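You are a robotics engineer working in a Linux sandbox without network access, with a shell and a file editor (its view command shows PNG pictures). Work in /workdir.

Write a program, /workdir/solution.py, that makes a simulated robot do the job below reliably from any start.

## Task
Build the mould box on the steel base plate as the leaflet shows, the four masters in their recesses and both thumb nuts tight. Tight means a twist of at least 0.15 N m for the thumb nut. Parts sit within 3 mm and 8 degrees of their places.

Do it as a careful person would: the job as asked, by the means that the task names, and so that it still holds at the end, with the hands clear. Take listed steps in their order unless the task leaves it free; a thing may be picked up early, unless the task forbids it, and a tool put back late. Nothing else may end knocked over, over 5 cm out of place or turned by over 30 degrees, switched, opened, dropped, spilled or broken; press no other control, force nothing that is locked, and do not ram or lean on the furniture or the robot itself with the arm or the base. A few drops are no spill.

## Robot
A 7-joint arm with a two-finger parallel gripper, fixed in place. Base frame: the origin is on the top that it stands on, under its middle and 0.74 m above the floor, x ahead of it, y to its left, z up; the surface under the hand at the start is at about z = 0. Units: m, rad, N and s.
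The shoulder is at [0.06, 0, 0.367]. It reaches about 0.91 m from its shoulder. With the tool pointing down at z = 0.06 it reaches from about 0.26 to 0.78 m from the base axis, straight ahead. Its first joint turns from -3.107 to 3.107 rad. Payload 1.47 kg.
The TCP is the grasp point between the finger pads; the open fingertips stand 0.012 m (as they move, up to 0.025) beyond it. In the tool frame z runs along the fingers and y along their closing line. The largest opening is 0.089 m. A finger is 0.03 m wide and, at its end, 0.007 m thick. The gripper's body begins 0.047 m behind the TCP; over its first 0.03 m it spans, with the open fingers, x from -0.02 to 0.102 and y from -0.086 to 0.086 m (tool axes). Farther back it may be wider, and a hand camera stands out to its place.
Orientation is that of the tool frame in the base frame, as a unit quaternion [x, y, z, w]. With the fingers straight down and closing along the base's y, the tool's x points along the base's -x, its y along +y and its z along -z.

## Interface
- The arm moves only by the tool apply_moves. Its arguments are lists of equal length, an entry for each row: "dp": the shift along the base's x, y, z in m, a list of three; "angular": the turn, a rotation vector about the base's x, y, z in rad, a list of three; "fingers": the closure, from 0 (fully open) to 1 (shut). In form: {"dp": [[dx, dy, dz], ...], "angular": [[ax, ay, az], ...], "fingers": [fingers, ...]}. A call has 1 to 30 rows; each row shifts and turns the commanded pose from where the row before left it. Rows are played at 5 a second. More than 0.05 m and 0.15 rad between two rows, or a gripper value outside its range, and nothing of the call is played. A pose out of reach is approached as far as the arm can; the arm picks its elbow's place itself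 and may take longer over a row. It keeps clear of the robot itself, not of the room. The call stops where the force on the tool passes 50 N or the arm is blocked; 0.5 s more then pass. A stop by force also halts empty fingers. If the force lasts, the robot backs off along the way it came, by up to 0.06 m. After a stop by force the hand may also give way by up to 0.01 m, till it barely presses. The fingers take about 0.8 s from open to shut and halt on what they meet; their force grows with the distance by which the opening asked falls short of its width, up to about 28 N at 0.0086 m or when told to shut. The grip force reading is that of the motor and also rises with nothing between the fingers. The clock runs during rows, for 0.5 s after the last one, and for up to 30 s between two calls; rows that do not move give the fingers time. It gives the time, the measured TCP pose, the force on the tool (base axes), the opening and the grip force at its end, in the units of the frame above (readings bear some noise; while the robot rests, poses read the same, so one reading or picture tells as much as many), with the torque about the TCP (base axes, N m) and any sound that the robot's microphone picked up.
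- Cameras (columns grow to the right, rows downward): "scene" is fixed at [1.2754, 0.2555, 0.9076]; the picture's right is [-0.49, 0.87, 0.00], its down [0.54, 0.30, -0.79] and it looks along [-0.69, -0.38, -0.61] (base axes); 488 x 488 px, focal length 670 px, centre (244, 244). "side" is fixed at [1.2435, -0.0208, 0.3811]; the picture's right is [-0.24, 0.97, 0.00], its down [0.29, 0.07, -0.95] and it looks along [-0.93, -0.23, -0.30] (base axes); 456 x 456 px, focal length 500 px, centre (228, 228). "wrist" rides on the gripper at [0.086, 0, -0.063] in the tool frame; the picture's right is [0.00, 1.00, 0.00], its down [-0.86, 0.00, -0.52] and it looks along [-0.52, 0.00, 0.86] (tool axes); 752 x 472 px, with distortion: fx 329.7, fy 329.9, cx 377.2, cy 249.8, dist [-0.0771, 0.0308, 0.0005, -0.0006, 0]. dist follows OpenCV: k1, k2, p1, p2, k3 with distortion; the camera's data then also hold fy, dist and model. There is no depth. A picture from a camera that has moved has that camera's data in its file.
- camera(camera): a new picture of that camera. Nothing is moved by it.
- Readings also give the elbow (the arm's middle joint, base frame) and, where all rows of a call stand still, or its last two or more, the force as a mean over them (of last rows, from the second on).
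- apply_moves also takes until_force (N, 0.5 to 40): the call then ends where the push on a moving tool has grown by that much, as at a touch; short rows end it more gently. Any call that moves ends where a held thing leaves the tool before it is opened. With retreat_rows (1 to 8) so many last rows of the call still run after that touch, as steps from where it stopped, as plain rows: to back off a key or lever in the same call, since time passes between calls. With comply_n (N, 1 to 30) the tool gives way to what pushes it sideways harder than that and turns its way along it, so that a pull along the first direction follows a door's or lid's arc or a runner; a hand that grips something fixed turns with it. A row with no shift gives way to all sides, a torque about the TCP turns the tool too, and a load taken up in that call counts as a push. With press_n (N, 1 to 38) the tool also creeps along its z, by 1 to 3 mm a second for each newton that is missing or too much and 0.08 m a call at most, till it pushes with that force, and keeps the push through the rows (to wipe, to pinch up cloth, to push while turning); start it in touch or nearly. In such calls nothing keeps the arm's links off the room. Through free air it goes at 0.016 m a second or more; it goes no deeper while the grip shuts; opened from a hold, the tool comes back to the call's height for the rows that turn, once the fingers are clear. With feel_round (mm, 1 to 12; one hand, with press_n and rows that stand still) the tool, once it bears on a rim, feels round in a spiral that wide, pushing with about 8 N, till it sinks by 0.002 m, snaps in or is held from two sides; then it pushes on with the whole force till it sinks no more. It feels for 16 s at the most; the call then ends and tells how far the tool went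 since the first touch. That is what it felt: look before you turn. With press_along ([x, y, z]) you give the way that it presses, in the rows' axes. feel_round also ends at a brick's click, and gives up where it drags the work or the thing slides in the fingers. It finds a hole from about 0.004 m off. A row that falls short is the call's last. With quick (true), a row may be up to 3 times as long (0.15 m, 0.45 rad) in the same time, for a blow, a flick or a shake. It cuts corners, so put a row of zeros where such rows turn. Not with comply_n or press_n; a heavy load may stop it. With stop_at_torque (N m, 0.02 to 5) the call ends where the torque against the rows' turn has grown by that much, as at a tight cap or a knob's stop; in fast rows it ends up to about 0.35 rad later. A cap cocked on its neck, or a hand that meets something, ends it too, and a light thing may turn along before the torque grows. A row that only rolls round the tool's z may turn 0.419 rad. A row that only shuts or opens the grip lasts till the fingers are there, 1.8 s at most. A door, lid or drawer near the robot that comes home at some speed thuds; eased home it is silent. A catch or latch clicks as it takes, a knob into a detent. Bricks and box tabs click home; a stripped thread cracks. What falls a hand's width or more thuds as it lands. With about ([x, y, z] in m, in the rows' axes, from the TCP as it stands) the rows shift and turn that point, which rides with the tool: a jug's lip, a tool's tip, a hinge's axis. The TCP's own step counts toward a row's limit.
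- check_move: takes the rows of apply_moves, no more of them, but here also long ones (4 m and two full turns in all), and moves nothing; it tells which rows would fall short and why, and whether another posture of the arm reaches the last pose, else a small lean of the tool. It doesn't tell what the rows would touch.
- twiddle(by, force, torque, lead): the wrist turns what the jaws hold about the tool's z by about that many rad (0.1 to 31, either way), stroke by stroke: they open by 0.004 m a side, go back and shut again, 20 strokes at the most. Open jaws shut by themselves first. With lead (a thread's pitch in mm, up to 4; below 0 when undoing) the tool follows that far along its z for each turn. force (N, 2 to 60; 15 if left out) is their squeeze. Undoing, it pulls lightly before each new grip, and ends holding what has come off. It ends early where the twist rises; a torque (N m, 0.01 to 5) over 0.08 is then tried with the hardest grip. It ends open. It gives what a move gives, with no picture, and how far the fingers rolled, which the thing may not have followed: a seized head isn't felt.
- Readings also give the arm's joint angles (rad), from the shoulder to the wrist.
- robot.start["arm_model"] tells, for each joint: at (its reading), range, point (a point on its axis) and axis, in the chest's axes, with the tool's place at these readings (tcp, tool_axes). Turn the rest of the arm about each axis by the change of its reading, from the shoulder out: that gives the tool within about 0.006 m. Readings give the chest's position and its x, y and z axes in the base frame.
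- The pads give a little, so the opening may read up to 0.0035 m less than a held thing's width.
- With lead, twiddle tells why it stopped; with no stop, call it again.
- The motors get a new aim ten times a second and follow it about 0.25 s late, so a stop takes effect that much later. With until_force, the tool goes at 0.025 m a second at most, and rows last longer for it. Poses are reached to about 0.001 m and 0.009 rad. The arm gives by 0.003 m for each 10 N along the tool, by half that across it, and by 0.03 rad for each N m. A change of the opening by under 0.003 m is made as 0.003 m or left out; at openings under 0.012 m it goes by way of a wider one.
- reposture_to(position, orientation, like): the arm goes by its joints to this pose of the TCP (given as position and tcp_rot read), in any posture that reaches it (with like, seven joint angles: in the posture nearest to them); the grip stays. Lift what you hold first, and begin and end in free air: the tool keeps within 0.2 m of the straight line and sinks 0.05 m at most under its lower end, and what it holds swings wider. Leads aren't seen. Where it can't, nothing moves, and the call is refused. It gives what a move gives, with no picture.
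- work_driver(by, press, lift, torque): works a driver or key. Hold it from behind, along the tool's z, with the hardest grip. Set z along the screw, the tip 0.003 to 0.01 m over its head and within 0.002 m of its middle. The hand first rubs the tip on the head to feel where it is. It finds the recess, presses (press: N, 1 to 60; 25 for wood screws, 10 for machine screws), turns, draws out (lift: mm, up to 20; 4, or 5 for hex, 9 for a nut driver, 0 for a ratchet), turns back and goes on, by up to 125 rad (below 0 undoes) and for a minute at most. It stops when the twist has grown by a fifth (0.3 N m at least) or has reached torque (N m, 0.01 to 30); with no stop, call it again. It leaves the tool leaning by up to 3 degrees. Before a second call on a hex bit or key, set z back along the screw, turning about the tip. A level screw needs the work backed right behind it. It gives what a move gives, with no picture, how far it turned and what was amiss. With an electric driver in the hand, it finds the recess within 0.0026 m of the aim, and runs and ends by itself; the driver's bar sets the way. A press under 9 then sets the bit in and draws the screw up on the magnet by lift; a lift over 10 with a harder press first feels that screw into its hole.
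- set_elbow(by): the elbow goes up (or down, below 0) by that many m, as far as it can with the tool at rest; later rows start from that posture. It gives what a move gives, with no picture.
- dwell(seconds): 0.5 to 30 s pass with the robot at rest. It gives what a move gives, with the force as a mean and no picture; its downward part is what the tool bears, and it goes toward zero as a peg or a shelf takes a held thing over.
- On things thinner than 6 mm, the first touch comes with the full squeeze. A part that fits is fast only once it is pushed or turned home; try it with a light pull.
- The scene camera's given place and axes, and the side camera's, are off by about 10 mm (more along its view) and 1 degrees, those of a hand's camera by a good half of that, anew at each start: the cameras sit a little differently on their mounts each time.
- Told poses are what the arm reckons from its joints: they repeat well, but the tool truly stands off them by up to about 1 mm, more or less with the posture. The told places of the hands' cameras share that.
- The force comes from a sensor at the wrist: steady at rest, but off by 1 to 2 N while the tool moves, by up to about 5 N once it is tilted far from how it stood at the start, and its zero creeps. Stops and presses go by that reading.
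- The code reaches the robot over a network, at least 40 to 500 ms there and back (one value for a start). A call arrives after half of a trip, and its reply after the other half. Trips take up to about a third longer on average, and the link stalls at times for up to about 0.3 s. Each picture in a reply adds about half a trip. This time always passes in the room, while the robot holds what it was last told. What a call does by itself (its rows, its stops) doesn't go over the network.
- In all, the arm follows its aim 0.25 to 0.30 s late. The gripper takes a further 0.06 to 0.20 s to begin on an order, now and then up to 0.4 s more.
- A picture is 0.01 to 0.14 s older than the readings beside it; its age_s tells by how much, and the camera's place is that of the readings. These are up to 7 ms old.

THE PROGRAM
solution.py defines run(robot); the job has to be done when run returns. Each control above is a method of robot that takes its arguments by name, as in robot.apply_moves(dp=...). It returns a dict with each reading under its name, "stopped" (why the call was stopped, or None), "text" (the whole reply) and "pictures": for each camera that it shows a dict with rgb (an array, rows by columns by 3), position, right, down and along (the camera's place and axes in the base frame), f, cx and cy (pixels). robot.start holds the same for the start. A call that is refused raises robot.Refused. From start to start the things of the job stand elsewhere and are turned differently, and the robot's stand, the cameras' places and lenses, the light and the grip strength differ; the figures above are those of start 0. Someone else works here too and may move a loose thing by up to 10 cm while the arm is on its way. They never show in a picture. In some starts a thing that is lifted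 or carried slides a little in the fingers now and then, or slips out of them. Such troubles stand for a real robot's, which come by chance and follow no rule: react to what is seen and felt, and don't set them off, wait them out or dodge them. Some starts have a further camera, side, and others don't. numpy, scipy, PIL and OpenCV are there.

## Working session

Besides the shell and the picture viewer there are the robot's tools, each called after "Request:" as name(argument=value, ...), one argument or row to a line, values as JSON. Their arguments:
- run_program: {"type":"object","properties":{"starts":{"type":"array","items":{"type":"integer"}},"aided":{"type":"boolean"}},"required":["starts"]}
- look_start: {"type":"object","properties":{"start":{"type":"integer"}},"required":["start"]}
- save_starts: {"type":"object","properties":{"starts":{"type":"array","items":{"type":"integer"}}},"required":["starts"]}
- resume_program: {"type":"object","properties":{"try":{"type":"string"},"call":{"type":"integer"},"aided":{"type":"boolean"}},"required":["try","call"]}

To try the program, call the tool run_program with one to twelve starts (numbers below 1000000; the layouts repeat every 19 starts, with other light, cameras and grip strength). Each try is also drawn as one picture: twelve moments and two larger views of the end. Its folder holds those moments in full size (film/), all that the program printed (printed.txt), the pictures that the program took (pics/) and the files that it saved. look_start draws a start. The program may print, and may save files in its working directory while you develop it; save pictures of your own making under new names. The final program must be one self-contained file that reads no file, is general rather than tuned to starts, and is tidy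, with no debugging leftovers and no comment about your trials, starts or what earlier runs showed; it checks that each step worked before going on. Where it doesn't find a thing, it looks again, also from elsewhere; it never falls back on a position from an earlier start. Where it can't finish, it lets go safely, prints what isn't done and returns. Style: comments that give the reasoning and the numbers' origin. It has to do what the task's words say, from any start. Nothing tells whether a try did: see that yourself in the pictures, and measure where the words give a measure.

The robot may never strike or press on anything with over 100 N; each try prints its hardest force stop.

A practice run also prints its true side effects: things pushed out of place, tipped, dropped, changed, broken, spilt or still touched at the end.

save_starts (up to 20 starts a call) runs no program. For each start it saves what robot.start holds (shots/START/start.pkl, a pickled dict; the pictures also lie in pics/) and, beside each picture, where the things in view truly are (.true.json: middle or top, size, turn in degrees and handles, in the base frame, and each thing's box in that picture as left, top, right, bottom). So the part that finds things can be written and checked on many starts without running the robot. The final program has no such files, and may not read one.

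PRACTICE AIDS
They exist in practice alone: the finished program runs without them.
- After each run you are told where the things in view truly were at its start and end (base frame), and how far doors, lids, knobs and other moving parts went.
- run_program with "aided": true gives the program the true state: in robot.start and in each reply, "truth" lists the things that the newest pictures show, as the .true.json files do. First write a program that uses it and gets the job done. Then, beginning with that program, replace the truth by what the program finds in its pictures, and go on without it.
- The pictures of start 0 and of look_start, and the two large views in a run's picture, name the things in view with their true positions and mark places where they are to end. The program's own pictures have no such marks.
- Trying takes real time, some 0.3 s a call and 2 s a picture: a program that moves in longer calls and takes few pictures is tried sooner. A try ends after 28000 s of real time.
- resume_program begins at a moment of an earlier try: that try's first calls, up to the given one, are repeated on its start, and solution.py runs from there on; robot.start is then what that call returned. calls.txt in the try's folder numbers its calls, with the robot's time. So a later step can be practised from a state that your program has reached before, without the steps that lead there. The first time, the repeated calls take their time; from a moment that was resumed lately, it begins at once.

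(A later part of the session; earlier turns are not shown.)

```bash
cd /workdir; sed -n 1,300p src/e_job.py
```

```text
# ----------------------------------------------------------------------------------------- grasps

class Grasp:
    """A way to hold a part: the tool's pose in the part's frame, and the fingers' openings.

    The fingers close along the y of `grip` and come down its z, leaning towards its x. Its origin
    ends up `depth` behind the fingertips, and `side` off their middle towards their lower corner.
    """

    def __init__(self, grip, width, lean=0.0, side=0.0, depth=0.0):
        self.width, self.opening, self.release = width, max(width + 10, 14), max(width + 4, 12.5)
        self.tool = grip @ downward([0, 0, 0], 0, lean) @ at(side * np.sign(lean), 0, depth - tip_reach(width))


def upright_grasps(kind):
    return [Grasp(at(x, y, kind.tip, closing + turn), width)
            for x, y, closing, width in kind.grips for turn in (-PI / 2, PI / 2)]


def holds(kind):
    """All pairs of faces by which a part can be lifted: a point between them, their normal, their distance."""
    grips = kind.grips
    if kind is FRAME:  # anywhere on a long bar, or across an ear
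        grips = [(x, y, PI / 2, 15) for x in (-28, 0, 28) for y in (-45.5, 45.5)] + [(x, 0, 0, 42) for x in (-73, 73)]
    found = [((x, y, z), (np.cos(closing), np.sin(closing), 0), width) for x, y, closing, width in grips
             for z in {POST: (12, 32), NUT: (10,)}.get(kind, (kind.tip + 4,))]
    if kind in WALLS or kind in RECESSES:  # by top and underside
        found += [((x, 0, kind.height / 2), (0, 0, 1), kind.height) for x in ((0, -15, 15) if kind in WALLS else (0,))]
    return found


# The hand's far side meets the bench at a lean of 57 degrees, its camera at -34, its flank at a roll of 52.
LEANS = np.array([0, 10, -10, 20, -20, 26, -26, 32, -32, 38, 44, 50, 55]) * DEG
PAD_SPOTS = [(0, 8), (8, 4), (0, 4), (4, 2.5), (11, 2.5), (0, 1.2)]  # (side, depth), the firmest first
RELEASES = [downward([0, 0, 0], 0, lean) for lean in np.arange(-36, 57, 4) * DEG]
RELEASES += [twist([0, 0, 0, roll * DEG, 0, 0]) @ downward([0, 0, 0], 0) for roll in (-46, -30, -15, 15, 30, 46)]


def leaning_grasps(thing):
    """Grasps of a part in any lie, as lists of the same grasp from deep to shallow, with their slant."""
    up = thing.pose[2, :3]
    for point, normal, width in holds(thing.kind):
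        slope = np.arcsin(min(1, abs(up @ normal)))
        if slope < (50 if width < 5 else 25) * DEG:
            for y in (np.array(normal), -np.array(normal)):
                x = np.cross(y, up) / np.cos(slope)
                grip = rigid(np.column_stack([x, y, np.cross(x, y)]), point)
                for lean in LEANS:
                    yield slope + abs(lean), [Grasp(grip, width, lean, *spot) for spot in PAD_SPOTS]


def best_release(kind, held, width):
    """How to tilt the hand to put down a part that is `held` so: (how bad that is, the tool's pose).

    The part should come out upright, and low enough not to drop. What leans less than 25 degrees
    settles upright; a master on its edge falls flat from 45. A wall held by its edges is laid flat.
    """
    hand, part, options = hand_points(max(width + 4, 12.5), 16), move(held @ kind.middle, kind.surface[0]), []
    for tool in RELEASES:
        pose = kind.topside(tool @ held)
        tilt = np.arccos(min(1, abs(pose[2, 1]))) if lies_flat(kind, held) else tilt_of(pose)
        low_hand, low_part = (move(tool, points)[:, 2].min() for points in (hand, part))
        drop = max(0, low_part - low_hand + 0.5)
        options.append((tilt / DEG / (4 if kind is POST else 8) + (drop / 2.5) ** 2 + 0.5 * (1 + tool[2, 2]),
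                        raised(tool, drop - low_part)))
    return min(options, key=lambda option: option[0])


def lies_flat(kind, held):
    """Whether this is a wall held by its long edges."""
    return kind in WALLS and abs(held[1, 2]) > 0.7


def away(tool, by):
    """A tool pose drawn back as steeply as the pads allow."""
    up = np.array([0, 0, 1]) - tool[2, 1] * tool[:3, 1]
    return at(*by * up / np.linalg.norm(up)) @ tool


# -------------------------------------------------------------------------------------------- job

# The leaflet's steps: what goes where, in the plate's frame. The first two masters lie diagonally, so
# that the fingers have room between them; each post turns its slots to its neighbours.
STEPS = [Thing(kind, at(*xy, RECESS_FLOOR)) for kind, xy in RECESSES.items()]
STEPS += [Thing(POST, at(*xy, SOCKET_FLOOR, k * PI / 2)) for k, xy in enumerate(SOCKETS)]
STEPS += [Thing(SHORT_WALL, at(x, 0, PLATE_TOP, PI / 2)) for x in (-57, 57)]
STEPS += [Thing(LONG_WALL, at(0, y, PLATE_TOP)) for y in (-43, 43)]
STEPS += [Thing(FRAME, at(z=SHOULDER))]
STEPS += [Thing(NUT, at(x, 0, SHOULDER + FRAME.height)) for x in (-STUD_X, STUD_X)]


def mouth(kind):
    """The height at which a part's underside first meets what it goes into."""
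    return STUD_TIP if kind in (FRAME, NUT) else SHOULDER if kind in WALLS else PLATE_TOP


def turns(kind):
    """The turns about its axis that leave a part as it is."""
    return [at(yaw=yaw) for yaw in np.arange(0, 2 * PI - 0.01, kind.period or 15 * DEG)]


# Guesses at how a part may have slid between the pads: shifts and turns in the tool's frame.
SMALL_SLIDES = [(0, 0, z, 0, 0, 0) for z in (0, 2.5, 5, 7.5)]
LARGE_SLIDES = [(x, 0, z, 0, turn * DEG, 0) for x in (-4, 0, 4) for z in (-3, 1, 5, 9) for turn in (-7, 0, 7)]
# Where to try, one after the other, when a part catches on a rim: (along, across, turn in degrees).
TAPS = [(0, 0, 0), (0, 0, 0), (0, 1, 0), (0, -1, 0), (1.2, 0, 0), (-1.2, 0, 0), (0, 0, 1.2), (0, 0, -1.2),
        (1.2, 1.2, 0), (-1.2, -1.2, 0), (1.2, -1.2, 0), (-1.2, 1.2, 0), (2.5, 0, 0), (-2.5, 0, 0), (0, 2, 0), (0, -2, 0)]
AWKWARD = 9.0  # the cost of a plan with under a millimetre of room, or with grasps that have failed
DRAG = 35.0  # a hemmed-in thing is drawn this far: a finger's width and some room
OVERHANG, SCOOP = 13.0, 40 * DEG  # a flat wall juts out so far, short of half its width, and is raised so steeply


class Job(Bench):
    """The work itself."""

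    def __init__(self, robot):
        super().__init__(robot)
        self.grasp = None  # of the held thing
        self.failed = []  # tool poses where the fingers got nothing
        self.stale = None  # a spot where things may no longer be as they are known

    # Choosing a grasp.

    def cost(self, tool, opening, but=None):
        """How awkward a tool pose is: little room, a wrist near its end; infinite if it can't be had."""
        points = move(tool, hand_points(opening))
        room = self.room(points, but) if points[:, 2].min() > 0 else 0
        joints = self.arm.posture(tool) if room > 0.3 else None
        if joints is None or self.arm.posture(raised(tool, 70)) is None:
            return np.inf
        return 4 / min(room, 12) + 0.1 * joints[6] ** 2 + 3 * self.clutter_at(points[points[:, 2] < 30])

    def pick_cost(self, thing, grasp):
        tool = thing.pose @ grasp.tool
        spent = sum(np.allclose(tool, other, atol=3) and np.allclose(tool[:3, :3], other[:3, :3], atol=0.4)
                    for other in self.failed)
        return self.cost(tool, grasp.opening, thing) + 2 * spent

    def placing(self, kind, held, release, goal, but=None):
        """The best of the like ways to set a part that is `held` so at `goal`: (cost, the goal so turned)."""
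        options = [(self.cost(raised(self.plate @ goal @ turn @ inv(held), 2), release, but), goal @ turn)
                   for turn in turns(kind)[::1 if kind.period else 2]]
        return min(options, key=lambda option: option[0])

    def plan(self, thing, goal):
        """The best upright grasp that both takes a thing and sets it at `goal`: (cost, grasp)."""
        best, costs = (np.inf, None), {}
        for grasp in upright_grasps(thing.kind) if tilt_of(thing.pose) < 50 * DEG else ():
            picking = self.pick_cost(thing, grasp)
            if picking < best[0]:
                key = 0 if len(turns(thing.kind)) > 2 else len(costs)
                if key not in costs:
                    costs[key] = self.placing(thing.kind, inv(grasp.tool), grasp.release, goal, thing)[0]
                best = min(best, (picking + costs[key], grasp), key=lambda plan: plan[0])
        return best

    def awkward_grasp(self, thing):
        """A grasp for a thing that can't go straight to its place, by which it can be put down better."""
        options = []
        for slant, grasps in leaning_grasps(thing):
            for shallow, grasp in enumerate(grasps):
                if move(thing.pose @ grasp.tool, hand_points(grasp.opening, 16))[:, 2].min() > 0:
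                    badness = best_release(thing.kind, inv(grasp.tool), grasp.width)[0]
                    options.append((badness + 2 * slant + 0.3 * shallow, grasp))
        best = np.inf, None
        for badness, grasp in sorted(options, key=lambda option: option[0]):
            if badness < best[0]:
                best = min(best, (badness + self.pick_cost(thing, grasp), grasp), key=lambda option: option[0])
        print(f'  awkward {best[0]:.1f} of {len(options)}')  # DEBUG
        return best[1]

    def drag_plan(self, thing):
        """How to draw a hemmed-in thing into the open, the shut fingers on its top: their first and last pose."""
        body = move(thing.pose @ thing.kind.middle, thing.kind.surface[0])
        top = body[body[:, 2] > body[:, 2].max() - 1]
        spot = top.mean(0) if thing.kind is not FRAME else top[self.distances(top + [0, 0, 25], thing).argmax()]
        halo = skin([(-45, 45, -45, 45, 10, 90)], 15) + [*spot[:2], 0]
        least = min(self.room(body, thing), 1) - 0.7

        def openness(shift):
            free = all(self.room(body + shift[:3, 3] * share, thing) > least for share in (0.1, 0.3, 0.6, 1))
            return free * (self.distances(move(shift, halo), thing).mean() - 20 * self.clutter_at(move(shift, body)))

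        shifts = sorted((at(yaw=a) @ at(DRAG) @ at(yaw=-a) for a in np.arange(0, 360, 20) * DEG), key=openness, reverse=True)
        tools = [downward(spot, heading * DEG, lean * DEG) @ at(0, side, -tip_reach(0)) for side in (0, 4, -4)
                 for lean in (0, -20, 20, 40) for heading in range(0, 360, 30)]
        for shift in shifts:
            options = [(sum(self.cost(raised(pose, 6), 0, thing) for pose in (tool, shift @ tool)), tool) for tool in tools]
            cost, tool = min(options, key=lambda option: option[0])
            if cost < np.inf and openness(shift) > 0:
                return tool, shift @ tool
        raise Setback(f'the {thing.kind.name} cannot be reached')

    def scoop_plan(self, thing):
        """How to get under the edge of a flat wall that juts out: (cost, the tool's first and last pose, grasp).

        The lower pad goes 10 mm under the edge and raises it, so that the wall comes to lie on the pad.
        """
        kind, best = thing.kind, (np.inf, None, None, None)
        for pose in (thing.pose, thing.pose @ twist([0, 0, kind.height, 0, PI, 0])) if abs(thing.pose[2, 1]) > 0.98 else ():
            up = np.sign(pose[2, 1])
            steep = pose @ twist([0, 0, 0, -up * SCOOP, 0, 0])
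            for x, turn in ((x, turn) for x, *_ in kind.grips for turn in (0, PI)):
                grasp = Grasp(at(x, 0, kind.height - 10, turn), 4)
                grasp.opening = 20
                last = steep @ at(y=up * (grasp.opening / 2 - 2)) @ grasp.tool
                first = at(*(pose - steep)[:3] @ [0, 0, kind.height, 1]) @ raised(last, -1.5)
                best = min(best, (self.cost(first, grasp.opening, thing), first, last, grasp), key=lambda plan: plan[0])
        return best

    def rests(self, kind, held, tool):
        """Where a wall can be put down for another grasp: flat and jutting over the rack, or in a groove."""
        for rack in self.things(RACK):
            for side in range(4):
                edge, reach = rack.pose @ at(yaw=side * PI / 2), RACK.half[side % 2] + OVERHANG - kind.height / 2
                if lies_flat(kind, held):
                    for turn in (-PI / 2, PI / 2):
                        middle = edge @ at(reach, 0, RACK.height + 2, turn)
                        yield middle @ twist([0, 0, 0, np.sign((tool @ held)[2, 1]) * PI / 2, 0, 0]) @ inv(kind.middle) @ inv(held)
                elif side % 2 == 0 and tilt_of(kind.topside(tool @ held)) < 10 * DEG:
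                    for y in GROOVES:
                        yield edge @ at(0, y, RACK_FLOOR) @ inv(held)

    def free_spot(self, goal):
        """The tool's pose for putting the held thing down where it can be taken better."""
        kind, held = self.load.kind, self.load.pose
        _, tool = best_release(kind, held, self.grasp.width)
        body = move(held @ kind.middle, kind.surface[0])

        def onward(tool):
            """The cost of putting it down there and taking it again."""
            cost, thing = self.cost(tool, self.grasp.release), Thing(kind, kind.topside(tool @ held))
            if cost < np.inf and tilt_of(thing.pose) < 25 * DEG:
                return cost + self.plan(Thing(kind, at(*thing.pose[:3, 3], yaw_of(thing.pose))), goal)[0]
            return cost

        if kind in WALLS:
            options = [(onward(rest) + (self.scoop_plan(Thing(kind, rest @ held))[0] if lies_flat(kind, held) else 0), rest)
                       for rest in self.rests(kind, held, tool) if self.room(move(raised(rest, 1.5), body)) > 0.3]
            cost, rest = min(options, key=lambda option: option[0], default=(np.inf, None))
            print('  rests', np.round([c for c, _ in options], 1))  # DEBUG
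            if cost < np.inf:
                return rest
        centred = at(*-(tool @ held @ kind.middle)[:2, 3]) @ tool
        spots = [move(self.plate, [x, y, 0]) for x in range(-260, 261, 15) for y in range(-270, 121, 15)]
        tools = [at(*spot, self.arm.polar(at(*spot))[1] + wrist) @ centred for spot in spots
                 for wrist in np.arange(-2.4, 2.5, 0.6) if 330 < self.arm.polar(at(*spot))[0] < 620]
        (x, y), top = np.array(kind.half) + 12, kind.height + 12
        halo = move(held, skin([(-x, x, -y, y, -12, top)], 8))
        # 10 cm of way weigh as much as one edge across the spot.
        tools.sort(key=lambda tool: apart(tool, self.arm.pose) / 1000 + self.clutter_at(move(tool, halo)))
        free = (tool for tool in tools if self.room(move(tool, body)) > 20 and self.cost(tool, self.grasp.release) < 2)
        for tool in islice(free, 40):
            if onward(tool) < AWKWARD:
                return tool
        raise Setback(f'there is no room to put the {kind.name} down')

    # Taking a part.

    def confirm(self, thing, view):
        """Measures a loose thing in a close view. False if it isn't there."""
        kind, guesses, freedom = thing.kind, [thing.pose], np.array(STANDING)
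        centre = (thing.pose @ kind.middle)[:3, 3]
        if kind in WALLS:  # its far end is behind the fingers, so its place lengthwise is kept
            freedom[0] = 0.5
        elif tilt_of(thing.pose) < 0.01:
            yaws = np.arange(-12, 12.1, 3) * DEG if kind.period else [0]
            guesses.append(search(kind, [view], thing.pose, (12, 12), 0.5 if max(kind.half) < 20 else 1.0, yaws)[0][0])
        fits = [fit(kind, guess, [view], freedom, self.solids(thing), pivot=at(*centre, yaw_of(guess))) for guess in guesses]
        pose, met = fits[int(fits[-1][1] > fits[0][1] + 0.05)]
        print(f'  near: met {met:.2f} moved {move(inv(thing.pose), pose[:3, 3]).round(1)} {rotvec(pose @ inv(thing.pose))[2] / DEG:.1f}')  # DEBUG
        if met > 0.4:
            thing.pose = pose if kind.period else at(*(pose @ kind.middle)[:3, 3] - centre) @ thing.pose
        return met > 0.4

    def approach(self, thing, tool, opening, rise):
        """Goes to over `tool` and looks once more, as the thing may have been moved. Gives the tool, updated."""
        kind, own = thing.kind, inv(thing.pose) @ tool
        self.arm.fingers(opening)
        for _ in range(3):
            before = thing.pose
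            # From straight above, a wall would show nothing but its top.
            self.travel(away(before @ own, rise) @ at(y=20 * (kind in WALLS and tilt_of(before) < 0.2)))
            if not self.confirm(thing, self.arm.look()):
                self.doubted.append(thing)
                raise Setback(f'the {kind.name} is not where it was seen')
            if apart(before, thing.pose) < 5 and abs(rotvec(thing.pose @ inv(before))[2]) < 0.1:
                break
            if self.cost(thing.pose @ own, opening, thing) == np.inf:
                raise Setback(f'the {kind.name} needs another grasp')
        return thing.pose @ own

    def grip(self, thing, grasp, stop):
        """Shuts the fingers on a thing unless the hand met something, and checks what they hold."""
        arm, tool = self.arm, self.arm.pose
        if not stop:
            arm.fingers(0)
        print(f'  grip {arm.width:.1f} of {grasp.width} stop {stop} err {(arm.measured() - tool)[:3, 3].round(1)} F {arm.reading["force"]}')  # DEBUG
```

```bash
cd /workdir; sed -n 300,600p src/e_job.py
```

```text
        print(f'  grip {arm.width:.1f} of {grasp.width} stop {stop} err {(arm.measured() - tool)[:3, 3].round(1)} F {arm.reading["force"]}')  # DEBUG
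        if stop or not max(2, grasp.width - 4) < arm.width < grasp.width + 2.5:
            self.failed.append(thing.pose @ grasp.tool)
            arm.fingers(grasp.opening)
            arm.line(away(arm.pose, 45), 8)
            raise Setback(f'the fingers did not get the {thing.kind.name}')
        self.loose.remove(thing)
        self.load, self.grasp, arm.holding = Thing(thing.kind, inv(grasp.tool)), grasp, True

    def take(self, thing, grasp):
        arm, kind = self.arm, thing.kind
        top = move(thing.pose @ kind.middle, kind.surface[0])[:, 2].max()
        tips = move(thing.pose @ grasp.tool, skin(finger_boxes(grasp.opening)[:2], 16))[:, 2].min()
        rise = top - tips + 22
        tool = self.approach(thing, thing.pose @ grasp.tool, grasp.opening, rise)
        stop = (arm.follow(segment(arm.pose, away(tool, rise - 14), 6) + [away(tool, rise - 14)])
                or arm.line(away(tool, 2.5 * lies_flat(kind, inv(grasp.tool))), 5, until_force=6))
        if lies_flat(kind, inv(grasp.tool)) and not stop:
            # It is only 4 mm thick, so the fingertips feel for what it lies on.
            arm.line(raised(tool, -4), 0.6, until_force=3.5)
            print(f'  ground {(arm.measured() - tool)[2, 3]:.1f}')  # DEBUG
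            arm.line(raised(arm.pose, 0.5))
        self.grip(thing, grasp, stop)
        arm.line(away(arm.pose, 20), 5)

    def scoop(self, thing, first, last, grasp):
        """Takes a flat wall by its faces, from where it juts out."""
        arm, lift = self.arm, inv(first) @ last
        first = self.approach(thing, first, grasp.opening, 45)
        stop = (arm.line(away(first, 20), 5) or arm.line(first, 2, until_force=5)
                or arm.line(first @ lift, 2, until_force=8))
        self.grip(thing, grasp, stop)
        arm.line(raised(arm.pose, 20), 5)

    def drag(self, thing):
        arm = self.arm
        first, last = self.drag_plan(thing)
        print(f'  drag {(last - first)[:2, 3].round()} lean {np.arccos(-first[2, 2]) / DEG:.0f}')  # DEBUG
        shift = last @ inv(first)
        first = self.approach(thing, first, 0, 30)
        arm.line(raised(first, 9), 5, until_force=5) or arm.line(raised(first, -4), 0.8, until_force=4)
        print(f'  touch {(arm.pose - first)[2, 3]:.1f} F {arm.reading["force"]}')  # DEBUG
        arm.line(shift @ arm.pose, 3, until_force=15)
        print(f'  dragged F {arm.reading["force"]} {arm.reading["stopped"]}')  # DEBUG
        arm.line(raised(arm.pose, 30), 6)
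        arm.fingers(30)
        self.stale = arm.pose[:2, 3]

    # Setting it down.

    def gauge(self, view):
        """Measures how the held part sits in the fingers; it may have slid down since it was taken."""
        kind, solids, pivot = self.load.kind, self.solids(), view.tool @ at(z=20)
        guess, fits = inv(pivot) @ view.tool @ self.load.pose, []
        for slides, freedom, doubt in ((SMALL_SLIDES, (1, 0.4, 0.25, 0.001, 0.002, 0.02), 0.07),
                                       (LARGE_SLIDES, (2, 0.4, 2, 0.004, 0.04, 0.03), 0.2)):
            for slide in slides:
                pose, met = fit(kind, pivot @ twist(slide) @ guess, [view], freedom, solids, (5, 3, 2, 1.5), pivot)
                # Down and back look alike from the camera, but things slide down.
                astray = (inv(view.tool) @ pose - self.load.pose)[0, 3]
                fits.append((met - doubt * any(slide) - 0.04 * abs(astray), pose))
            met, held = max(fits, key=lambda found: found[0])
            if met > 0.55:
                break
        d = inv(view.tool) @ held @ inv(self.load.pose)  # DEBUG
        print(f'  held {met:.2f} {(inv(view.tool) @ held - self.load.pose)[:3, 3].round(1)} {(rotvec(d) / DEG).round(1)}', end='')  # DEBUG
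        self.load.pose = inv(view.tool) @ held

    def aim(self, goal):
        """The tool's pose that has the held part at `goal`.

        The part and the plate are measured in one picture, so that the errors of both cancel.
        """
        view = self.arm.look()
        self.gauge(view)
        part = view.tool @ self.load.pose
        place = self.track_plate(view, [(self.load.kind, part)]) @ goal
        if not self.load.kind.period:
            place = at(*place[:3, 3], yaw_of(part))
        return place @ inv(self.load.pose)

    def lower(self, tool, depth):
        """One try at going down to `tool` through a mouth `depth` higher. Gives how far it stops short."""
        arm, over = self.arm, raised(tool, depth + 3.5)
        clear = raised(arm.pose, max(0, (over - arm.pose)[2, 3]))
        arm.follow(segment(arm.pose, clear, 3) + segment(clear, over, 3) + [over])
        # The arm stands up to 1 mm off its aim, and keeps over half of that on the way down.
        tool = at(*0.6 * (over - arm.measured())[:2, 3]) @ tool
        # It stops 0.3 s late: at 3 mm a second the push stays under 8 N, and nothing turns in the fingers.
        if not arm.line(raised(tool, max(depth - 5, -4)), 0.6, until_force=3.5):
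            arm.line(raised(tool, -4), 1.5, until_force=5)
        short = (arm.measured() - tool)[2, 3]
        print(f'  lower short {short:.1f} err {(arm.measured() - tool)[:2, 3].round(1)} F {arm.reading["force"]} T {arm.reading["wrist_torque"]}')  # DEBUG
        return short

    def insert(self, tool, depth):
        """Brings the held part down to `tool` by touch. False, and the part lifted, if it doesn't go in."""
        arm, kind, part = self.arm, self.load.kind, tool @ self.load.pose
        # Where the part has slid, the depth reached doesn't prove that it is in.
        slid = abs((self.load.pose @ kind.middle - inv(self.grasp.tool) @ kind.middle)[2, 3]) > 1
        if kind in WALLS or kind is FRAME:
            # Rubbing about would tip the loose posts over, so these tap for the way in.
            for x, y, turn in TAPS:
                if self.lower(part @ at(x, y, 0, turn * DEG) @ inv(self.load.pose), depth) < depth - 5:
                    return True
        elif (self.lower(tool, depth) < 1.1 and not slid) or kind is NUT:
            return True
        else:
            t0 = arm.reading['time_s']  # DEBUG
            arm.follow([arm.pose] * 2, press_n=8, feel_round=3)
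            arm.pose = arm.measured()
            print(f'  feel short {(arm.pose - tool)[2, 3]:.1f} off {(inv(tool) @ arm.pose)[:2, 3].round(1)} t {arm.reading["time_s"] - t0:.1f} F {arm.reading["force"]}')  # DEBUG
            if (arm.pose - tool)[2, 3] < max(1.7, depth / 2):
                return True
        arm.line(raised(arm.pose, 14), 4)
        return False

    def let_go(self):
        arm, kind = self.arm, self.load.kind
        top = move(arm.pose @ self.load.pose @ kind.middle, kind.surface[0])[:, 2].max()
        tips = move(arm.pose, skin(finger_boxes(self.grasp.release)[:2], 16))[:, 2].min()
        arm.fingers(self.grasp.release)
        self.load = None
        arm.line(away(arm.pose, top - tips + 22), 6)

    def put_down(self, goal):
        """Puts the held thing down for another grasp."""
        arm, kind = self.arm, self.load.kind
        tool = self.free_spot(goal)
        pose = kind.topside(tool @ self.load.pose)
        print(f'  put down at {pose[:3, 3].round()} tilt {tilt_of(pose) / DEG:.0f} tool {np.arccos(-tool[2, 2]) / DEG:.0f}')  # DEBUG
        self.travel(raised(tool, 32))
        if kind in WALLS and tilt_of(pose) < 10 * DEG:
            self.insert(tool, RACK.height - RACK_FLOOR)
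        elif not arm.line(raised(tool, 10), 5, until_force=5):
            arm.line(raised(tool, -4), 1, until_force=4)
        print(f'  down {(arm.measured() - tool)[2, 3]:.1f}')  # DEBUG
        self.let_go()
        self.stale = pose[:2, 3]

    def screw(self):
        arm = self.arm
        for _ in range(0 if QUICK else 4):
            z = arm.measured()[2, 3]
            arm.holding = False
            stop = arm.call('twiddle', by=20, force=15, torque=0.25, lead=1.0)
            print('  twiddle', round(arm.pose[2, 3] - z, 1), arm.reading['fingers rolled'], stop)  # DEBUG
            if stop:
                break

    # Checking.

    def sits(self, thing, views, plate, freedom):
        """Whether a built part shows in its place: within 1.9 mm and 6 degrees, against 3 and 8 asked."""
        kind, place = thing.kind, plate @ thing.pose
        others = [solid for solid in self.solids() if solid[0] is not kind or apart(solid[1], place) > 5]
        pose, met = fit(kind, place, views, freedom, others, pivot=place @ kind.middle)
        off = inv(place @ kind.middle) @ pose @ kind.middle
        print(f'  sits {kind.name} {met:.2f} {off[:3, 3].round(1)} {(rotvec(off) / DEG).round(1)}')  # DEBUG
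        return QUICK and kind is NUT or met > 0.5 and np.linalg.norm(off[:3, 3]) < 1.9 and np.linalg.norm(rotvec(off)) < 6 * DEG

    def audit(self):
        """Looks at the build from three sides. What isn't in its place counts as loose again."""
        views = self.look_round(self.plate[:2, 3], 240)
        plate = self.track_plate(views[1])
        covered = (POST, *WALLS) if self.missing(FRAME) == 0 and not self.things(FRAME) else ()
        wrong = [thing for thing in self.built
                 if thing.kind not in covered and not self.sits(thing, views, plate, (1.5, 1.5, 1.5, 0.04, 0.04, 0.05))]
        if wrong:
            self.built = [thing for thing in self.built if thing not in wrong]
            raise Setback(f'the {wrong[0].kind.name} does not sit in its place')

    # The steps.

    def locate(self, kind):
        """Makes sure that a loose part of this kind is known, and how it lies."""
        lost, known = WALLS if kind in WALLS else (kind,), list(self.loose)
        looks = [partial(self.survey, spots, lost) for spots in SURVEYS]
        if self.stale is not None:
            looks.insert(0, partial(self.seek, self.stale, lost))
        for look in looks:
            if self.stale is None and self.things(kind):
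                return
            look()
            for thing in self.things(kind):
                if thing not in known and tilt_of(thing.pose) > 0.01:
                    self.inspect(thing)
            self.stale, known = None, list(self.loose)
        if not self.things(kind):
            raise Impasse(f'the {kind.name} was not found')

    def pick_up(self, steps):
        """Takes a part for one of these steps, if possible so that it can go straight to its place."""
        for step in steps:
            self.locate(step.kind)
            cost, grasp, thing = min(((*self.plan(thing, step.pose), thing) for thing in self.things(step.kind)),
                                     key=lambda plan: plan[0])
            print(f'{step.kind.name}: cost {cost:.2f} t {self.arm.reading["time_s"]:.0f}')  # DEBUG
            if cost < AWKWARD:
                return self.take(thing, grasp)
        things = sorted(self.things(*(step.kind for step in steps)), key=lambda thing: -thing.pose[2, 3])
        for thing in things:
            cost, *how = self.scoop_plan(thing) if thing.kind in WALLS else [np.inf]
            if cost < np.inf:
                return self.scoop(thing, *how)
        for thing in things:
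            grasp = self.awkward_grasp(thing)
            if grasp:
                return self.take(thing, grasp)
        return self.drag(things[0])

    def fit_in(self, step):
        """Sets the held part into its place, or puts it down if it can't be done from this grasp."""
        kind, held = self.load.kind, self.load.kind.topside(downward([0, 0, 0], 0) @ self.load.pose)
        self.load.pose = inv(downward([0, 0, 0], 0)) @ held
        cost, goal = self.placing(kind, self.load.pose, self.grasp.release, step.pose)
        if tilt_of(held) > 9 * DEG or cost == np.inf:
            return self.put_down(step.pose)
        depth = mouth(kind) - goal[2, 3]
        self.travel(raised(self.plate @ goal, depth + 12) @ inv(self.load.pose))
        if not any(self.insert(self.aim(goal), depth) for _ in range(2)):
            self.put_down(step.pose)
            self.audit()
            raise Setback(f'the {kind.name} does not go into its place')
        if kind is NUT:
            self.screw()
        self.let_go()
        self.built.append(step)
        view = self.arm.look()
        if not self.sits(step, [view], self.track_plate(view), (1, 1, 0.5, 0.01, 0.01, 0.05)) or len(self.built) in (4, 8, 12, 15):
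            self.audit()

    def advance(self):
        """Does what is next: takes a part, sets it into its place, or puts it down for a better grasp."""
        steps = [step for step in STEPS if step not in self.built]
        # The walls go in in any order. A fallen one comes last, as it needs the rack empty.
        steps = [step for step in steps if step.kind in WALLS] if steps[0].kind in WALLS else steps[:1]
        if not self.load:
            if steps[0].kind in WALLS and self.stale is None and self.things(RACK):
                self.stale = self.things(RACK)[0].pose[:2, 3]
            self.pick_up(steps)
        if self.load:
            self.fit_in(next(step for step in STEPS if step not in self.built and step.kind is self.load.kind))

    def prepare(self):
        self.arm.fingers(30)
        self.find_plate()
        self.calibrate()
        self.survey(SURVEYS[0])

    def work(self):
        if self.plate is None:
            self.prepare()
        most, rounds = 0, 0
        while len(self.built) < len(STEPS):
            most, rounds = max(most, len(self.built)), 0 if len(self.built) > most else rounds + 1
            if rounds > 12:
                raise Impasse('the same step keeps failing')
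            try:
                self.advance()
            except Setback as setback:
                print(f'Trying again: {setback}.')
                if not self.arm.holding:
                    self.load, self.stale = None, (self.arm.pose @ at(z=20))[:2, 3]
                    self.arm.fingers(30)


def run(robot):
    job = Job(robot)
    try:
        job.work()
        print('Done.')
    except Impasse as impasse:
        print('Not done:', impasse)


QUICK = True
```

```bash
cd /workdir; cat src/b_vision.py; cat shim.py; cat ew.py; cat ev.py; cat data.py
```

```text
# ----------------------------------------------------------------------------------------- vision

def hidden(points, eye, solids):
    hit = np.zeros(len(points), bool)
    for prism, pose in solids:
        back = inv(pose)
        hit |= prism.hides(move(back, points), move(back, eye))
    return hit


def camera_pose(picture):
    axes = np.column_stack([picture['right'], picture['down'], picture['along']])
    return rigid(Rotation.from_matrix(axes).as_matrix(), np.array(picture['position']) * 1000)


class View:
    """A picture of the hand camera. `mount` corrects the told pose; `seat` is that pose in the tool."""

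    def __init__(self, picture, mount, seat, width):
        self.picture, self.told = picture, camera_pose(picture)
        self.pose, self.tool = self.told @ mount, self.told @ inv(seat)
        self.image = cv2.GaussianBlur(picture['rgb'].astype(np.float32), (0, 0), 0.7)
        self.fingers = carried(self.tool, [block(*bounds) for bounds in finger_boxes(width)])
        self.free = np.zeros(self.image.shape[:2], np.uint8)
        self.free[3:-3, 3:-3] = 1
        for bounds in finger_boxes(width):
            outline = self.project(move(self.tool, skin([bounds], 10)))
            cv2.fillConvexPoly(self.free, cv2.convexHull(outline.astype(np.int32)), 0)

    def project(self, points, pose=None):
        """Pixel positions, with the lens's distortion; what is far out of sight lands far outside."""
        p = move(inv(self.pose if pose is None else pose), points)
        depth = np.maximum(p[..., 2], 0.4 * np.hypot(p[..., 0], p[..., 1]) + 1e-6)
        x, y, lens = p[..., 0] / depth, p[..., 1] / depth, self.picture
        k1, k2, p1, p2, k3 = lens.get('dist', (0, 0, 0, 0, 0))
        r = x * x + y * y
        radial = 1 + r * (k1 + r * (k2 + r * k3))
        u = (x * radial + 2 * p1 * x * y + p2 * (r + 2 * x * x)) * lens['f'] + lens['cx']
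        v = (y * radial + p1 * (r + 2 * y * y) + 2 * p2 * x * y) * lens.get('fy', lens['f']) + lens['cy']
        return np.stack([u, v], -1) - 0.5

    def sample(self, pixels, image=None, mode=cv2.INTER_LINEAR):
        pixels = pixels.astype(np.float32)
        return cv2.remap(self.image if image is None else image, pixels[..., 0], pixels[..., 1], mode)

    def inside(self, pixels):
        return ((pixels > 4) & (pixels < np.array(self.free.shape[::-1]) - 5)).all(-1)

    def redraw(self, plane):
        """The picture on a level grid of points: its colours, its gradients' products and its worth.

        It is worth most where it is seen from straight above, and nothing behind the fingers.
        """
        pixels = self.project(plane)
        rgb = self.sample(pixels)
        soft = cv2.GaussianBlur(np.sqrt(rgb + 8), (0, 0), 0.8)
        gx, gy = (cv2.Sobel(soft, cv2.CV_32F, *order, scale=0.125) for order in ((1, 0), (0, 1)))
        sight = self.pose[:3, 3] - plane
        steep = np.clip(sight[..., 2] / np.linalg.norm(sight, axis=2), 0, 1) ** 3
        free = cv2.erode(self.sample(pixels, self.free, cv2.INTER_NEAREST), np.ones((5, 5)))
        return rgb, ((gx * gx).sum(2), (gx * gy).sum(2), (gy * gy).sum(2)), free * steep

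    def edge_points(self, kind, pose, solids):
        """The points of a part's edges that this view shows, and the edges' directions."""
        eye = self.pose[:3, 3]
        points, along = kind.edges(move(inv(pose), eye))
        placed = move(pose, points)
        shown = self.inside(self.project(placed))
        shown[shown] = ~hidden(placed[shown], eye, [*self.fingers, *solids])
        return points[shown], along[shown]

    def find_edges(self, points, along, reach):
        """Looks across expected edges, `reach` px to each side, for the picture's own edges.

        Gives the expected pixels, the normals, the offsets found and their strength from 0 to 1.
        """
        pixels = self.project(points)
        tangent = self.project(points + 0.1 * along) - pixels
        tangent /= np.linalg.norm(tangent, axis=1, keepdims=True) + 1e-9
        normal = tangent[:, ::-1] * [1, -1]
        steps = np.arange(-reach - 1, reach + 1.01, 0.5)
        line = pixels[:, None] + normal[:, None] * steps[:, None]
        profile = sum(self.sample(line + k * tangent[:, None], mode=cv2.INTER_CUBIC) for k in (-1.5, 0, 1.5)) / 3
        slope, steps = np.linalg.norm(profile[:, 2:] - profile[:, :-2], axis=2), steps[1:-1]
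        # The same contrast is fewer grey levels in the dark, so the measure of strength scales along.
        strength = slope / (slope + 3 + 0.06 * profile[:, 1:-1].max(2))
        peak = (slope[:, 1:-1] >= slope[:, :-2]) & (slope[:, 1:-1] > slope[:, 2:])
        merit = peak * strength[:, 1:-1] * np.exp(-0.5 * (steps[1:-1] / reach) ** 2)
        row, best = np.arange(len(points)), merit.argmax(1) + 1
        a, b, c = (slope[row, best + k] for k in (-1, 0, 1))
        offset = steps[best] + np.clip(0.25 * (a - c) / np.minimum(a - 2 * b + c, -1e-6), -0.5, 0.5)
        return pixels, normal, offset, strength[row, best] * (merit.max(1) > 0)


def colour_match(kind, rgb, paled=1.0):
    """How well each pixel has the kind's colour, or that share of its saturation, from 0 to 1."""
    hue, saturation, value = cv2.split(cv2.cvtColor(np.clip(rgb / 255, 0, 1).astype(np.float32), cv2.COLOR_RGB2HSV))
    if kind is POST:
        return np.clip((0.42 - value) / 0.12, 0, 1)
    if kind.colour is None:
        return np.clip((0.2 - saturation) / 0.08, 0, 1)
    own, tolerance, least = kind.colour
    return np.clip(2 - 2 * abs(wrap(hue - own, 360)) / (1.5 * tolerance), 0, 1) \
        * np.clip((saturation - least * paled) / 0.12 + 0.5, 0, 1)


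def search(kind, views, centre, half, cell, yaws=None, count=1):
    """The likeliest poses of a part that stands on `centre`'s plane, within `half` (x, y) of it.

    Each view is redrawn from above in the plane of the part's top, where that top has its true
    outline whatever the viewpoint. The outline is then slid over the mean of the views' edge
    directions and colours, so that glare and shadows, which differ between views, count little.
    """
    size = int(np.hypot(*kind.half) / cell) + 2
    xs, ys = (np.arange(-int(h / cell) - size, int(h / cell) + size + 1) * cell for h in half)
    x, y = np.meshgrid(xs, ys)
    plane = move(centre, np.stack([x, y, np.full_like(x, kind.height - kind.bevel / 2)], -1))
    field, weights = np.zeros((*x.shape, 3), np.float32), np.full((*x.shape, 1), 0.02, np.float32)
    for view in views:
        rgb, (xx, xy, yy), weight = view.redraw(plane)
        power = xx + yy + 0.25 ** 2
        field += weight[..., None] * np.dstack([(xx - yy) / power, 2 * xy / power, colour_match(kind, rgb)])
        weights += weight[..., None]
    field /= weights

    if yaws is None:
        yaws = np.arange(0, kind.period or 1e-3, min(8 * DEG, 2 * cell / np.hypot(*kind.half)))
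    u, v = np.meshgrid(*[np.arange(-size, size + 1) * cell] * 2)
    best, best_yaw = -np.inf, 0
    for yaw in yaws:
        c, s = np.cos(yaw), np.sin(yaw)
        rim = (kind.rim - kind.normal * kind.bevel / 2) @ [[c, s], [-s, c]]
        column, row = np.round(rim / cell + size).astype(int).T
        angle = 2 * (np.arctan2(kind.normal[:, 1], kind.normal[:, 0]) + yaw)
        template = np.zeros((*u.shape, 3), np.float32)
        np.add.at(template, (row, column), np.column_stack([np.cos(angle), np.sin(angle), 0 * angle]) / len(rim))
        face = kind.face(c * u + s * v, c * v - s * u) < -0.5
        template[..., 2] = 0.4 * face / face.sum()
        score = cv2.matchTemplate(field, template, cv2.TM_CCORR)
        best, best_yaw = np.maximum(best, score), np.where(score > best, yaw, best_yaw)

    found = []
    for _ in range(count):
        row, column = np.unravel_index(best.argmax(), best.shape)
        found.append((centre @ at(xs[column + size], ys[row + size], 0, best_yaw[row, column]), best[row, column]))
        dx, dy = np.meshgrid(xs[size:-size] - xs[column + size], ys[size:-size] - ys[row + size])
        c, s = np.cos(best_yaw[row, column]), np.sin(best_yaw[row, column])
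        best[box(*kind.half)(c * dx + s * dy, c * dy - s * dx) < 6] = -1
    return found


def colour_map(kind, view, others):
    """Speaks for (+1) and against (-1) the kind in each pixel; 0 on the fingers and on known look-alikes.

    Glare pales a part and its glossy faces mirror other things, so whatever stands out from the
    bench counts a little for it, if it has the hue or lies beside the full colour.
    """
    ratio = np.log((view.image + 8) / (cv2.medianBlur(view.picture['rgb'], 161) + np.float32(8)))
    shade = -ratio.mean(2)  # up to 0.5 in mere shadows
    odd = np.clip(np.linalg.norm(ratio + shade[..., None], axis=2) / 0.1 + np.maximum(shade - 0.45, 0) / 0.15 - 1, 0, 1)
    if kind is POST:
        full = pale = np.clip((shade - 0.55) / 0.25, 0, 1) * np.clip((130 - view.image.max(2)) / 30, 0, 1)
    else:
        full, pale = (colour_match(kind, view.image, paled) for paled in (1, 0.45))
    full = cv2.morphologyEx(full, cv2.MORPH_CLOSE, np.ones((7, 7)))
    votes = (np.maximum(2 * full, 1.4 * odd * np.maximum(pale, cv2.dilate(full, np.ones((13, 13))))) - 1) * view.free
    for other, pose in others:
        outline = view.project(move(pose @ other.middle, other.surface[0]))
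        cv2.fillConvexPoly(votes, cv2.convexHull(outline.astype(np.int32)), 0)
    return cv2.GaussianBlur(votes, (0, 0), 1)


def colour_blobs(views, maps, centre, half, count):
    """The points, up to 6 cm high, where all views show a patch of the colour amid other colours."""
    x, y = np.meshgrid(*(np.arange(-h, h, 2.0) for h in half))
    planes = [move(centre, np.stack([x, y, np.full_like(x, z)], -1)) for z in range(4, 60, 6)]
    votes = [sum(view.sample(view.project(plane), votes) for view, votes in zip(views, maps)) for plane in planes]
    strength = np.array([cv2.GaussianBlur(v, (0, 0), 2.5) - cv2.GaussianBlur(v, (0, 0), 15) for v in votes])
    blobs = []
    for _ in range(count):
        blobs.append(np.array(planes)[np.unravel_index(strength.argmax(), strength.shape)])
        strength[:, np.linalg.norm((planes[0] - blobs[-1])[..., :2], axis=2) < 35] = -np.inf
    return blobs


def colour_fill(kind, views, maps, turns, places):
    """For poses of a part's middle: the votes within its silhouettes, and the silhouettes' area."""
    points, normals = (np.einsum('nij,kj->nki', turns, vectors, optimize=True) for vectors in kind.surface)
    filled, area = 0, 0
    for view, votes in zip(views, maps):
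        sight = view.pose[:3, 3] - places.mean(0)
        shown = np.maximum(normals @ (sight / np.linalg.norm(sight)), 0)
        filled += (shown * view.sample(view.project(points + places[:, None]), votes)).sum(1)
        area += shown.sum(1)
    return filled, area


def tumble(kind, views, maps, spot):
    """How a part near `spot` may lie, any way round.

    Eight herds of poses are bred, each on its own, to cover the most of the colour and the least else.
    """
    rng, size = np.random.default_rng(0), np.linalg.norm([*kind.half, kind.height / 2])
    turns, places = Rotation.random(1600, rng), spot + rng.normal(0, size / 3, (1600, 3)) * [1, 1, 0.3]
    for spread in np.geomspace(0.4, 0.03, 14):
        matrices = turns.as_matrix()
        places[:, 2] = np.maximum(places[:, 2], -(matrices[:, 2] @ kind.surface[0].T).min(1))
        filled, area = colour_fill(kind, views, maps, matrices, places)
        herds = np.arange(len(filled)).reshape(8, -1)
        best = np.take_along_axis(herds, np.argsort(-filled[herds])[:, :5], 1)
        found = [rigid(matrices[k], places[k]) @ inv(kind.middle) for k in best[:, 0] if filled[k] > 0.15 * area[k]]
        parents, change = np.tile(best, 14).ravel(), rng.normal(0, spread, (2, 8, 70, 3))
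        change[:, :, :5] = 0
        turn, shift = change.reshape(2, -1, 3)
        turns, places = Rotation.from_rotvec(turn) * turns[parents], places[parents] + shift * size / 2
    return found


STANDING = (5, 5, 0.01, 1e-4, 1e-4, 0.2)  # how far a part on a level top may be from a guess


def fit(kind, pose, views, freedom=STANDING, solids=(), reaches=(4, 3, 2, 1.5), pivot=None):
    """Draws a part's edges onto those of the pictures. Gives its pose and the share of edges met.

    `freedom` is the spread allowed along and about the axes of `pivot` (the part's own if None).
    """
    pivot = pose if pivot is None else pivot
    freedom, state, own = np.array(freedom, float), np.zeros(6), inv(pivot) @ pose
    nudges = np.diag([0.01] * 3 + [1e-4] * 3)
    met = np.zeros(1)
    for reach in reaches:
        now, slopes, gaps, weights = pivot @ twist(state) @ own, [], [], []
        for view in views:
            points, along = view.edge_points(kind, now, solids)
            if len(points):
                pixels, normal, offset, strength = view.find_edges(move(now, points), along @ now[:3, :3].T, reach)
                shifted = [view.project(move(pivot @ twist(state + d) @ own, points)) - pixels for d in nudges]
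                slopes.append((np.array(shifted) * normal).sum(2).T / nudges.diagonal())
                gaps.append(offset)
                weights.append(strength)
        if not slopes:
            return pose, 0.0
        slopes, gaps, weights = np.vstack(slopes), np.concatenate(gaps), np.concatenate(weights)
        step = np.zeros(6)
        for scale in (reach, reach / 2, reach / 3, reach / 3):
            trust = weights / (1 + ((gaps - slopes @ step) / scale) ** 2)
            step = np.linalg.solve(slopes.T * trust @ slopes + np.diag(freedom ** -2.0),
                                   slopes.T * trust @ gaps - state / freedom ** 2)
        state += step
        met = np.clip(2 * weights - 0.4, 0, 1) * np.exp(-0.5 * ((gaps - slopes @ step) / 0.8) ** 2)
    return pivot @ twist(state) @ own, met.sum() / max(len(met), 30)


AFLOAT = (8, 8, 8, 0.03, 0.03, 0.05)  # how far anything may seem off to a camera that is not calibrated


def sight_plate(view, guess, half):
    """Finds the plate before calibration, when it may seem up to 30 mm nearer or farther than it is."""
    tries = [search(PLATE, [view], raised(guess, rise), (half, half), 1.5, np.arange(-4, 4.1, 2) * DEG)[0]
             for rise in range(-30, 31, 5)]
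    pose, score = max(tries, key=lambda found: found[1])
    pose, met = fit(PLATE, pose, [view], AFLOAT, reaches=(8, 6, 4, 3, 2, 1.5))
    red = colour_match(PLATE, view.sample(view.project(move(pose, [[(x, -57.4, PLATE_TOP) for x in range(-25, 26, 2)]]))))
    return pose, met + 0.05 * red.mean()


def solve_mount(sightings, plate):
    """The camera's correction and the plate's pose that best explain (view, seeming pose) pairs."""
    points = PLATE.edges(np.array([0, 0, 500]))[0][::12]
    seen = [(view, view.project(move(pose, points))) for view, pose in sightings]

    def unpack(x):
        return twist([*x[:3], *x[3:6] / 100]), plate @ at(x[6], x[7], 0, x[8] / 100)

    def errors(x):
        mount, pose = unpack(x)
        gaps = [(view.project(move(pose, points), view.told @ mount) - pixels)[view.inside(pixels)].ravel()
                for view, pixels in seen]
        return np.concatenate([*gaps, 0.05 * x[:6]])

    solution = least_squares(errors, np.zeros(9), loss='soft_l1')
    print(f'mount {solution.x[:6].round(2)} plate {unpack(solution.x)[1][:2, 3].round(2)} rms {solution.fun.std():.2f}')  # DEBUG
    return unpack(solution.x)


# ---- development recorder
_run = run
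def run(robot):
    import pickle, time, os
    log = []
    def strip(r):
        r = dict(r)
        if r.get('pictures'): r['pictures'] = {c: {k: v for k, v in p.items() if k != 'rgb'} for c, p in r['pictures'].items()}
        return r
    class Rec:
        Refused = robot.Refused
        start = robot.start
        def __getattr__(s, name):
            def call(**kw):
                try: r = getattr(robot, name)(**kw)
                except robot.Refused as e:
                    log.append((name, kw, str(e))); raise
                log.append((name, kw, strip(r))); return r
            return call
    kinds = {k.name: k for k in [*STOCK, PLATE]}
    class P(pickle.Pickler):
        def persistent_id(s, o):
            if isinstance(o, Rec): return ('robot',)
            if isinstance(o, Thing) and o in STEPS: return ('step', STEPS.index(o))
            if isinstance(o, Kind): return ('kind', o.name)
            if isinstance(o, Prism): return ('prism', o.half, o.height)
            if isinstance(o, type) and o.__name__ in ('Job', 'Arm', 'Thing', 'Grasp', 'View'): return ('class', o.__name__)
    rec = Rec()
    class U(pickle.Unpickler):
        def persistent_load(s, p):
            return rec if p[0] == 'robot' else STEPS[p[1]] if p[0] == 'step' else kinds[p[1]] if p[0] == 'kind' else globals()[p[1]] if p[0] == 'class' else Prism(box(*p[1]), p[1], p[2])
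    step, base = Job.advance, 0
    def save(self):
        with open(f'state_{len(self.built):02d}_call{base + len(log):04d}.pkl', 'wb') as f: P(f).dump(self.__dict__)
    rec.save, rec.log = save, log
    def saving(self, *a, **k):
        save(self)
        return step(self, *a, **k)
    Job.advance = saving
    if RESUME:
        base = int(RESUME.split('call')[-1][:-4])
        def init(self, robot):
            self.__dict__.update(U(open('/workdir/runs/' + RESUME, 'rb')).load())
        Job.__init__ = init
    t = time.time()
    import sys
    out, sys.stdout = sys.stdout, open('debug.txt', 'w', buffering=1)
    try: _run(rec)
    finally:
        sys.stdout = out
        print(''.join([x[:110].rstrip() + '\n' for x in open('debug.txt') if x.startswith(('Trying', 'SKIP', 'the ', 'Not', 'Done'))][:8]), end='')
        pickle.dump((strip(robot.start), log), open('log.pkl', 'wb')); print('real', round(time.time() - t), 'cpu', round(time.process_time()))
exec(open('data.py').read())
import io,contextlib
from multiprocessing import Pool
cv2.setNumThreads(1)
if os.environ.get('X'): exec(open(os.environ['X']).read())
def one(run):
    j,V=views_of(run); out=[]; seen=set()
    for st in sorted(glob.glob(run+'/state_*'),key=callno):
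        W=[v for v in V if v.state==st]
        if len(W)<6 or any(v.held for v in W[:6]): continue
        T=[t for v in W[:6] for t in v.truth if t['name']=='short wall' and t['tilt']>3]
        if not T: continue
        t=T[0]; key=tuple(np.round(np.array(t['centre'])*200))
        if key in seen or (t['centre'][2]<0.004 and 'flat' in seen): continue
        seen.add(key); c=np.array(t['centre'])*1000
        if c[2]<4: seen.add('flat')
        l=f"{run[-2:]} {callno(st)} z{c[2]:.0f}/{t['tilt']}"
        for S,h in ((W[:3],140),(W[3:6],40)):
            j=state(st); j.load=None; j.loose=[x for x in j.loose if x.kind is not SHORT_WALL or (tilt_of(x.pose)<0.01 and np.linalg.norm((x.pose@x.kind.middle)[:3,3]-c)>10)]
            F=sorted([f for f in j.fallen(SHORT_WALL,S,at(*c[:2]+5),(h,h))],key=lambda f:-f[0]); F=[f for f in F if j.vacant(SHORT_WALL,f[1])]
            m,p=F[0]; e=(p@SHORT_WALL.middle)[:3,3]-c; a=tilt_of(p)/DEG
            l+=f" | {'ok ' if np.linalg.norm(e)<2.2 and abs(a-min(t['tilt'],180-t['tilt']))<5 else 'BAD'} {m:.2f} {e.round(1)} {a:.0f}"
        out.append(l)
    return out
if __name__=='__main__':
    R=sum(Pool(2).map(one,sorted(glob.glob('runs/019_*'))),[])
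    for l in R:
        if 'BAD' in l or os.environ.get('V'): print(l)
    print(len(R),sum(l.split('|')[1].startswith(' ok') for l in R),sum(l.split('|')[2].startswith(' ok') for l in R))
exec(open('mk.py').read().split("if __name__")[0])
cv2.setNumThreads(1)
if os.environ.get('X'): exec(open(os.environ['X']).read())
D=pickle.load(open('/tmp/drops.pkl','rb')); K=os.environ.get('K','')
from multiprocessing import Pool
def one(run):
    out=[];prev=[];seen=[]
    for n,(r,name,spot,st,P,T) in enumerate(D):
        if r!=run or not re.search(K,name): continue
        j=state(st); kind=KINDS[name]; j.load=None
        S=[View(p,j.arm.mount,j.arm.seat,w) for p,w in P]
        C=lambda t:np.array(t['centre'])*1000
        mid=lambda th:(th.pose@th.kind.middle)[:3,3]
        # keep only the known things of that kind that are truly still there
        near=lambda th:min([np.linalg.norm(C(t)-mid(th)) for t in T]+[99])
        j.loose=[th for th in j.loose+prev if th.kind is not kind or near(th)<6]
        T=[t for t in T if min([np.linalg.norm(C(t)-mid(th)) for th in j.things(kind)]+[99])>6 and abs(C(t)[:2]-spot).max()<140]
        t0=time.time()
        F=[(m,p,w) for w,way in (('s',j.standing),('f',j.fallen)) for m,p in way(kind,S,at(*spot),(140,140))]
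        F=[(m+(0 if w=='f' else 1 if m>1.6 else -9),p,w) for m,p,w in F]
        F=[f for f in sorted(F,key=lambda f:-f[0]) if j.vacant(kind,f[1])]
        def err(p):
            c=(p@kind.middle)[:3,3]; t=min(T,key=lambda t:np.linalg.norm(C(t)-c),default=None)
            if t is None: return 999,0,0
            tt=t['tilt'] if kind is NUT else min(t['tilt'],180-t['tilt'])
            return np.linalg.norm(C(t)-c),tilt_of(p)/DEG,tt
        if not F: out.append((n,f'{name} none {len(T)}',None)); continue
        m,p,w=F[0]; e,a,b=err(p); ok=e<3 and abs(a-b)<8
        wrong=[f for f in F if err(f[1])[0]>15]; other=[f for f in F if abs(err(f[1])[1]-a)>25 and err(f[1])[0]<15]
        out.append((n,f"{'ok ' if ok else 'BAD' if T else 'out'} {name[:6]} {w} {m:.2f} e{e:.1f} tilt {a:.0f}/{b} z{(p@kind.middle)[2,3]:.0f} other {other[0][0] if other else 0:.2f} wrong {wrong[0][0] if wrong else 0:.2f} {time.time()-t0:.0f}s",p))
        if e<15: prev.append(Thing(kind,p))
    return out
if __name__=='__main__':
    R=sum(Pool(2).map(one,sorted({d[0] for d in D})),[]); pickle.dump(R,open('/tmp/ev.pkl','wb'))
    R.sort(key=lambda r:D[r[0]][1])
    for n,l,p in R:
        if os.environ.get('V') or not l.startswith('ok') or float(l.split(' e')[0].split()[-1])<1.35: print(n,l)
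    print(sum(l.startswith('ok') for _,l,_ in R),'of',sum(not l.startswith('out') for _,l,_ in R))
exec(open('/workdir/dev.py').read())
def callno(s): return int(s.split('call')[-1][:-4])
def views_of(run):
    """All pictures of a run as calibrated views, with the truth (name, centre mm, yaw, tilt) of that reply."""
    start,log=pickle.load(open(f'{run}/log.pkl','rb'))
    files=[f for f in sorted(glob.glob(f'{run}/pics/*_wrist.png'),key=lambda f:int(f.split('/')[-1].split('_')[0])) if '/000_' not in f]
    states=sorted(glob.glob(f'{run}/state_*'),key=callno); j=state(states[0]); calls=[callno(s) for s in states]
    out=[];w=start['gripper_width']*1000;k=0;closure=0
    for i,(name,kw,r) in enumerate(log):
        if isinstance(r,dict):
            if 'gripper_width' in r: w=r['gripper_width']*1000
            if name=='apply_moves': closure=kw['fingers'][-1]
            if r.get('pictures'):
                p=dict(r['pictures']['wrist']); p['rgb']=cv2.imread(files[k])[...,::-1].copy(); k+=1
                v=View(p,j.arm.mount,j.arm.seat,w); v.call=i; v.w=w; v.held=closure==1 and w>2; v.truth=r.get('truth'); v.file=files[k-1]
                n=[s for s,c in zip(states,calls) if c<=i]; v.state=n[-1] if n else None
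                out.append(v)
    return j,out
```

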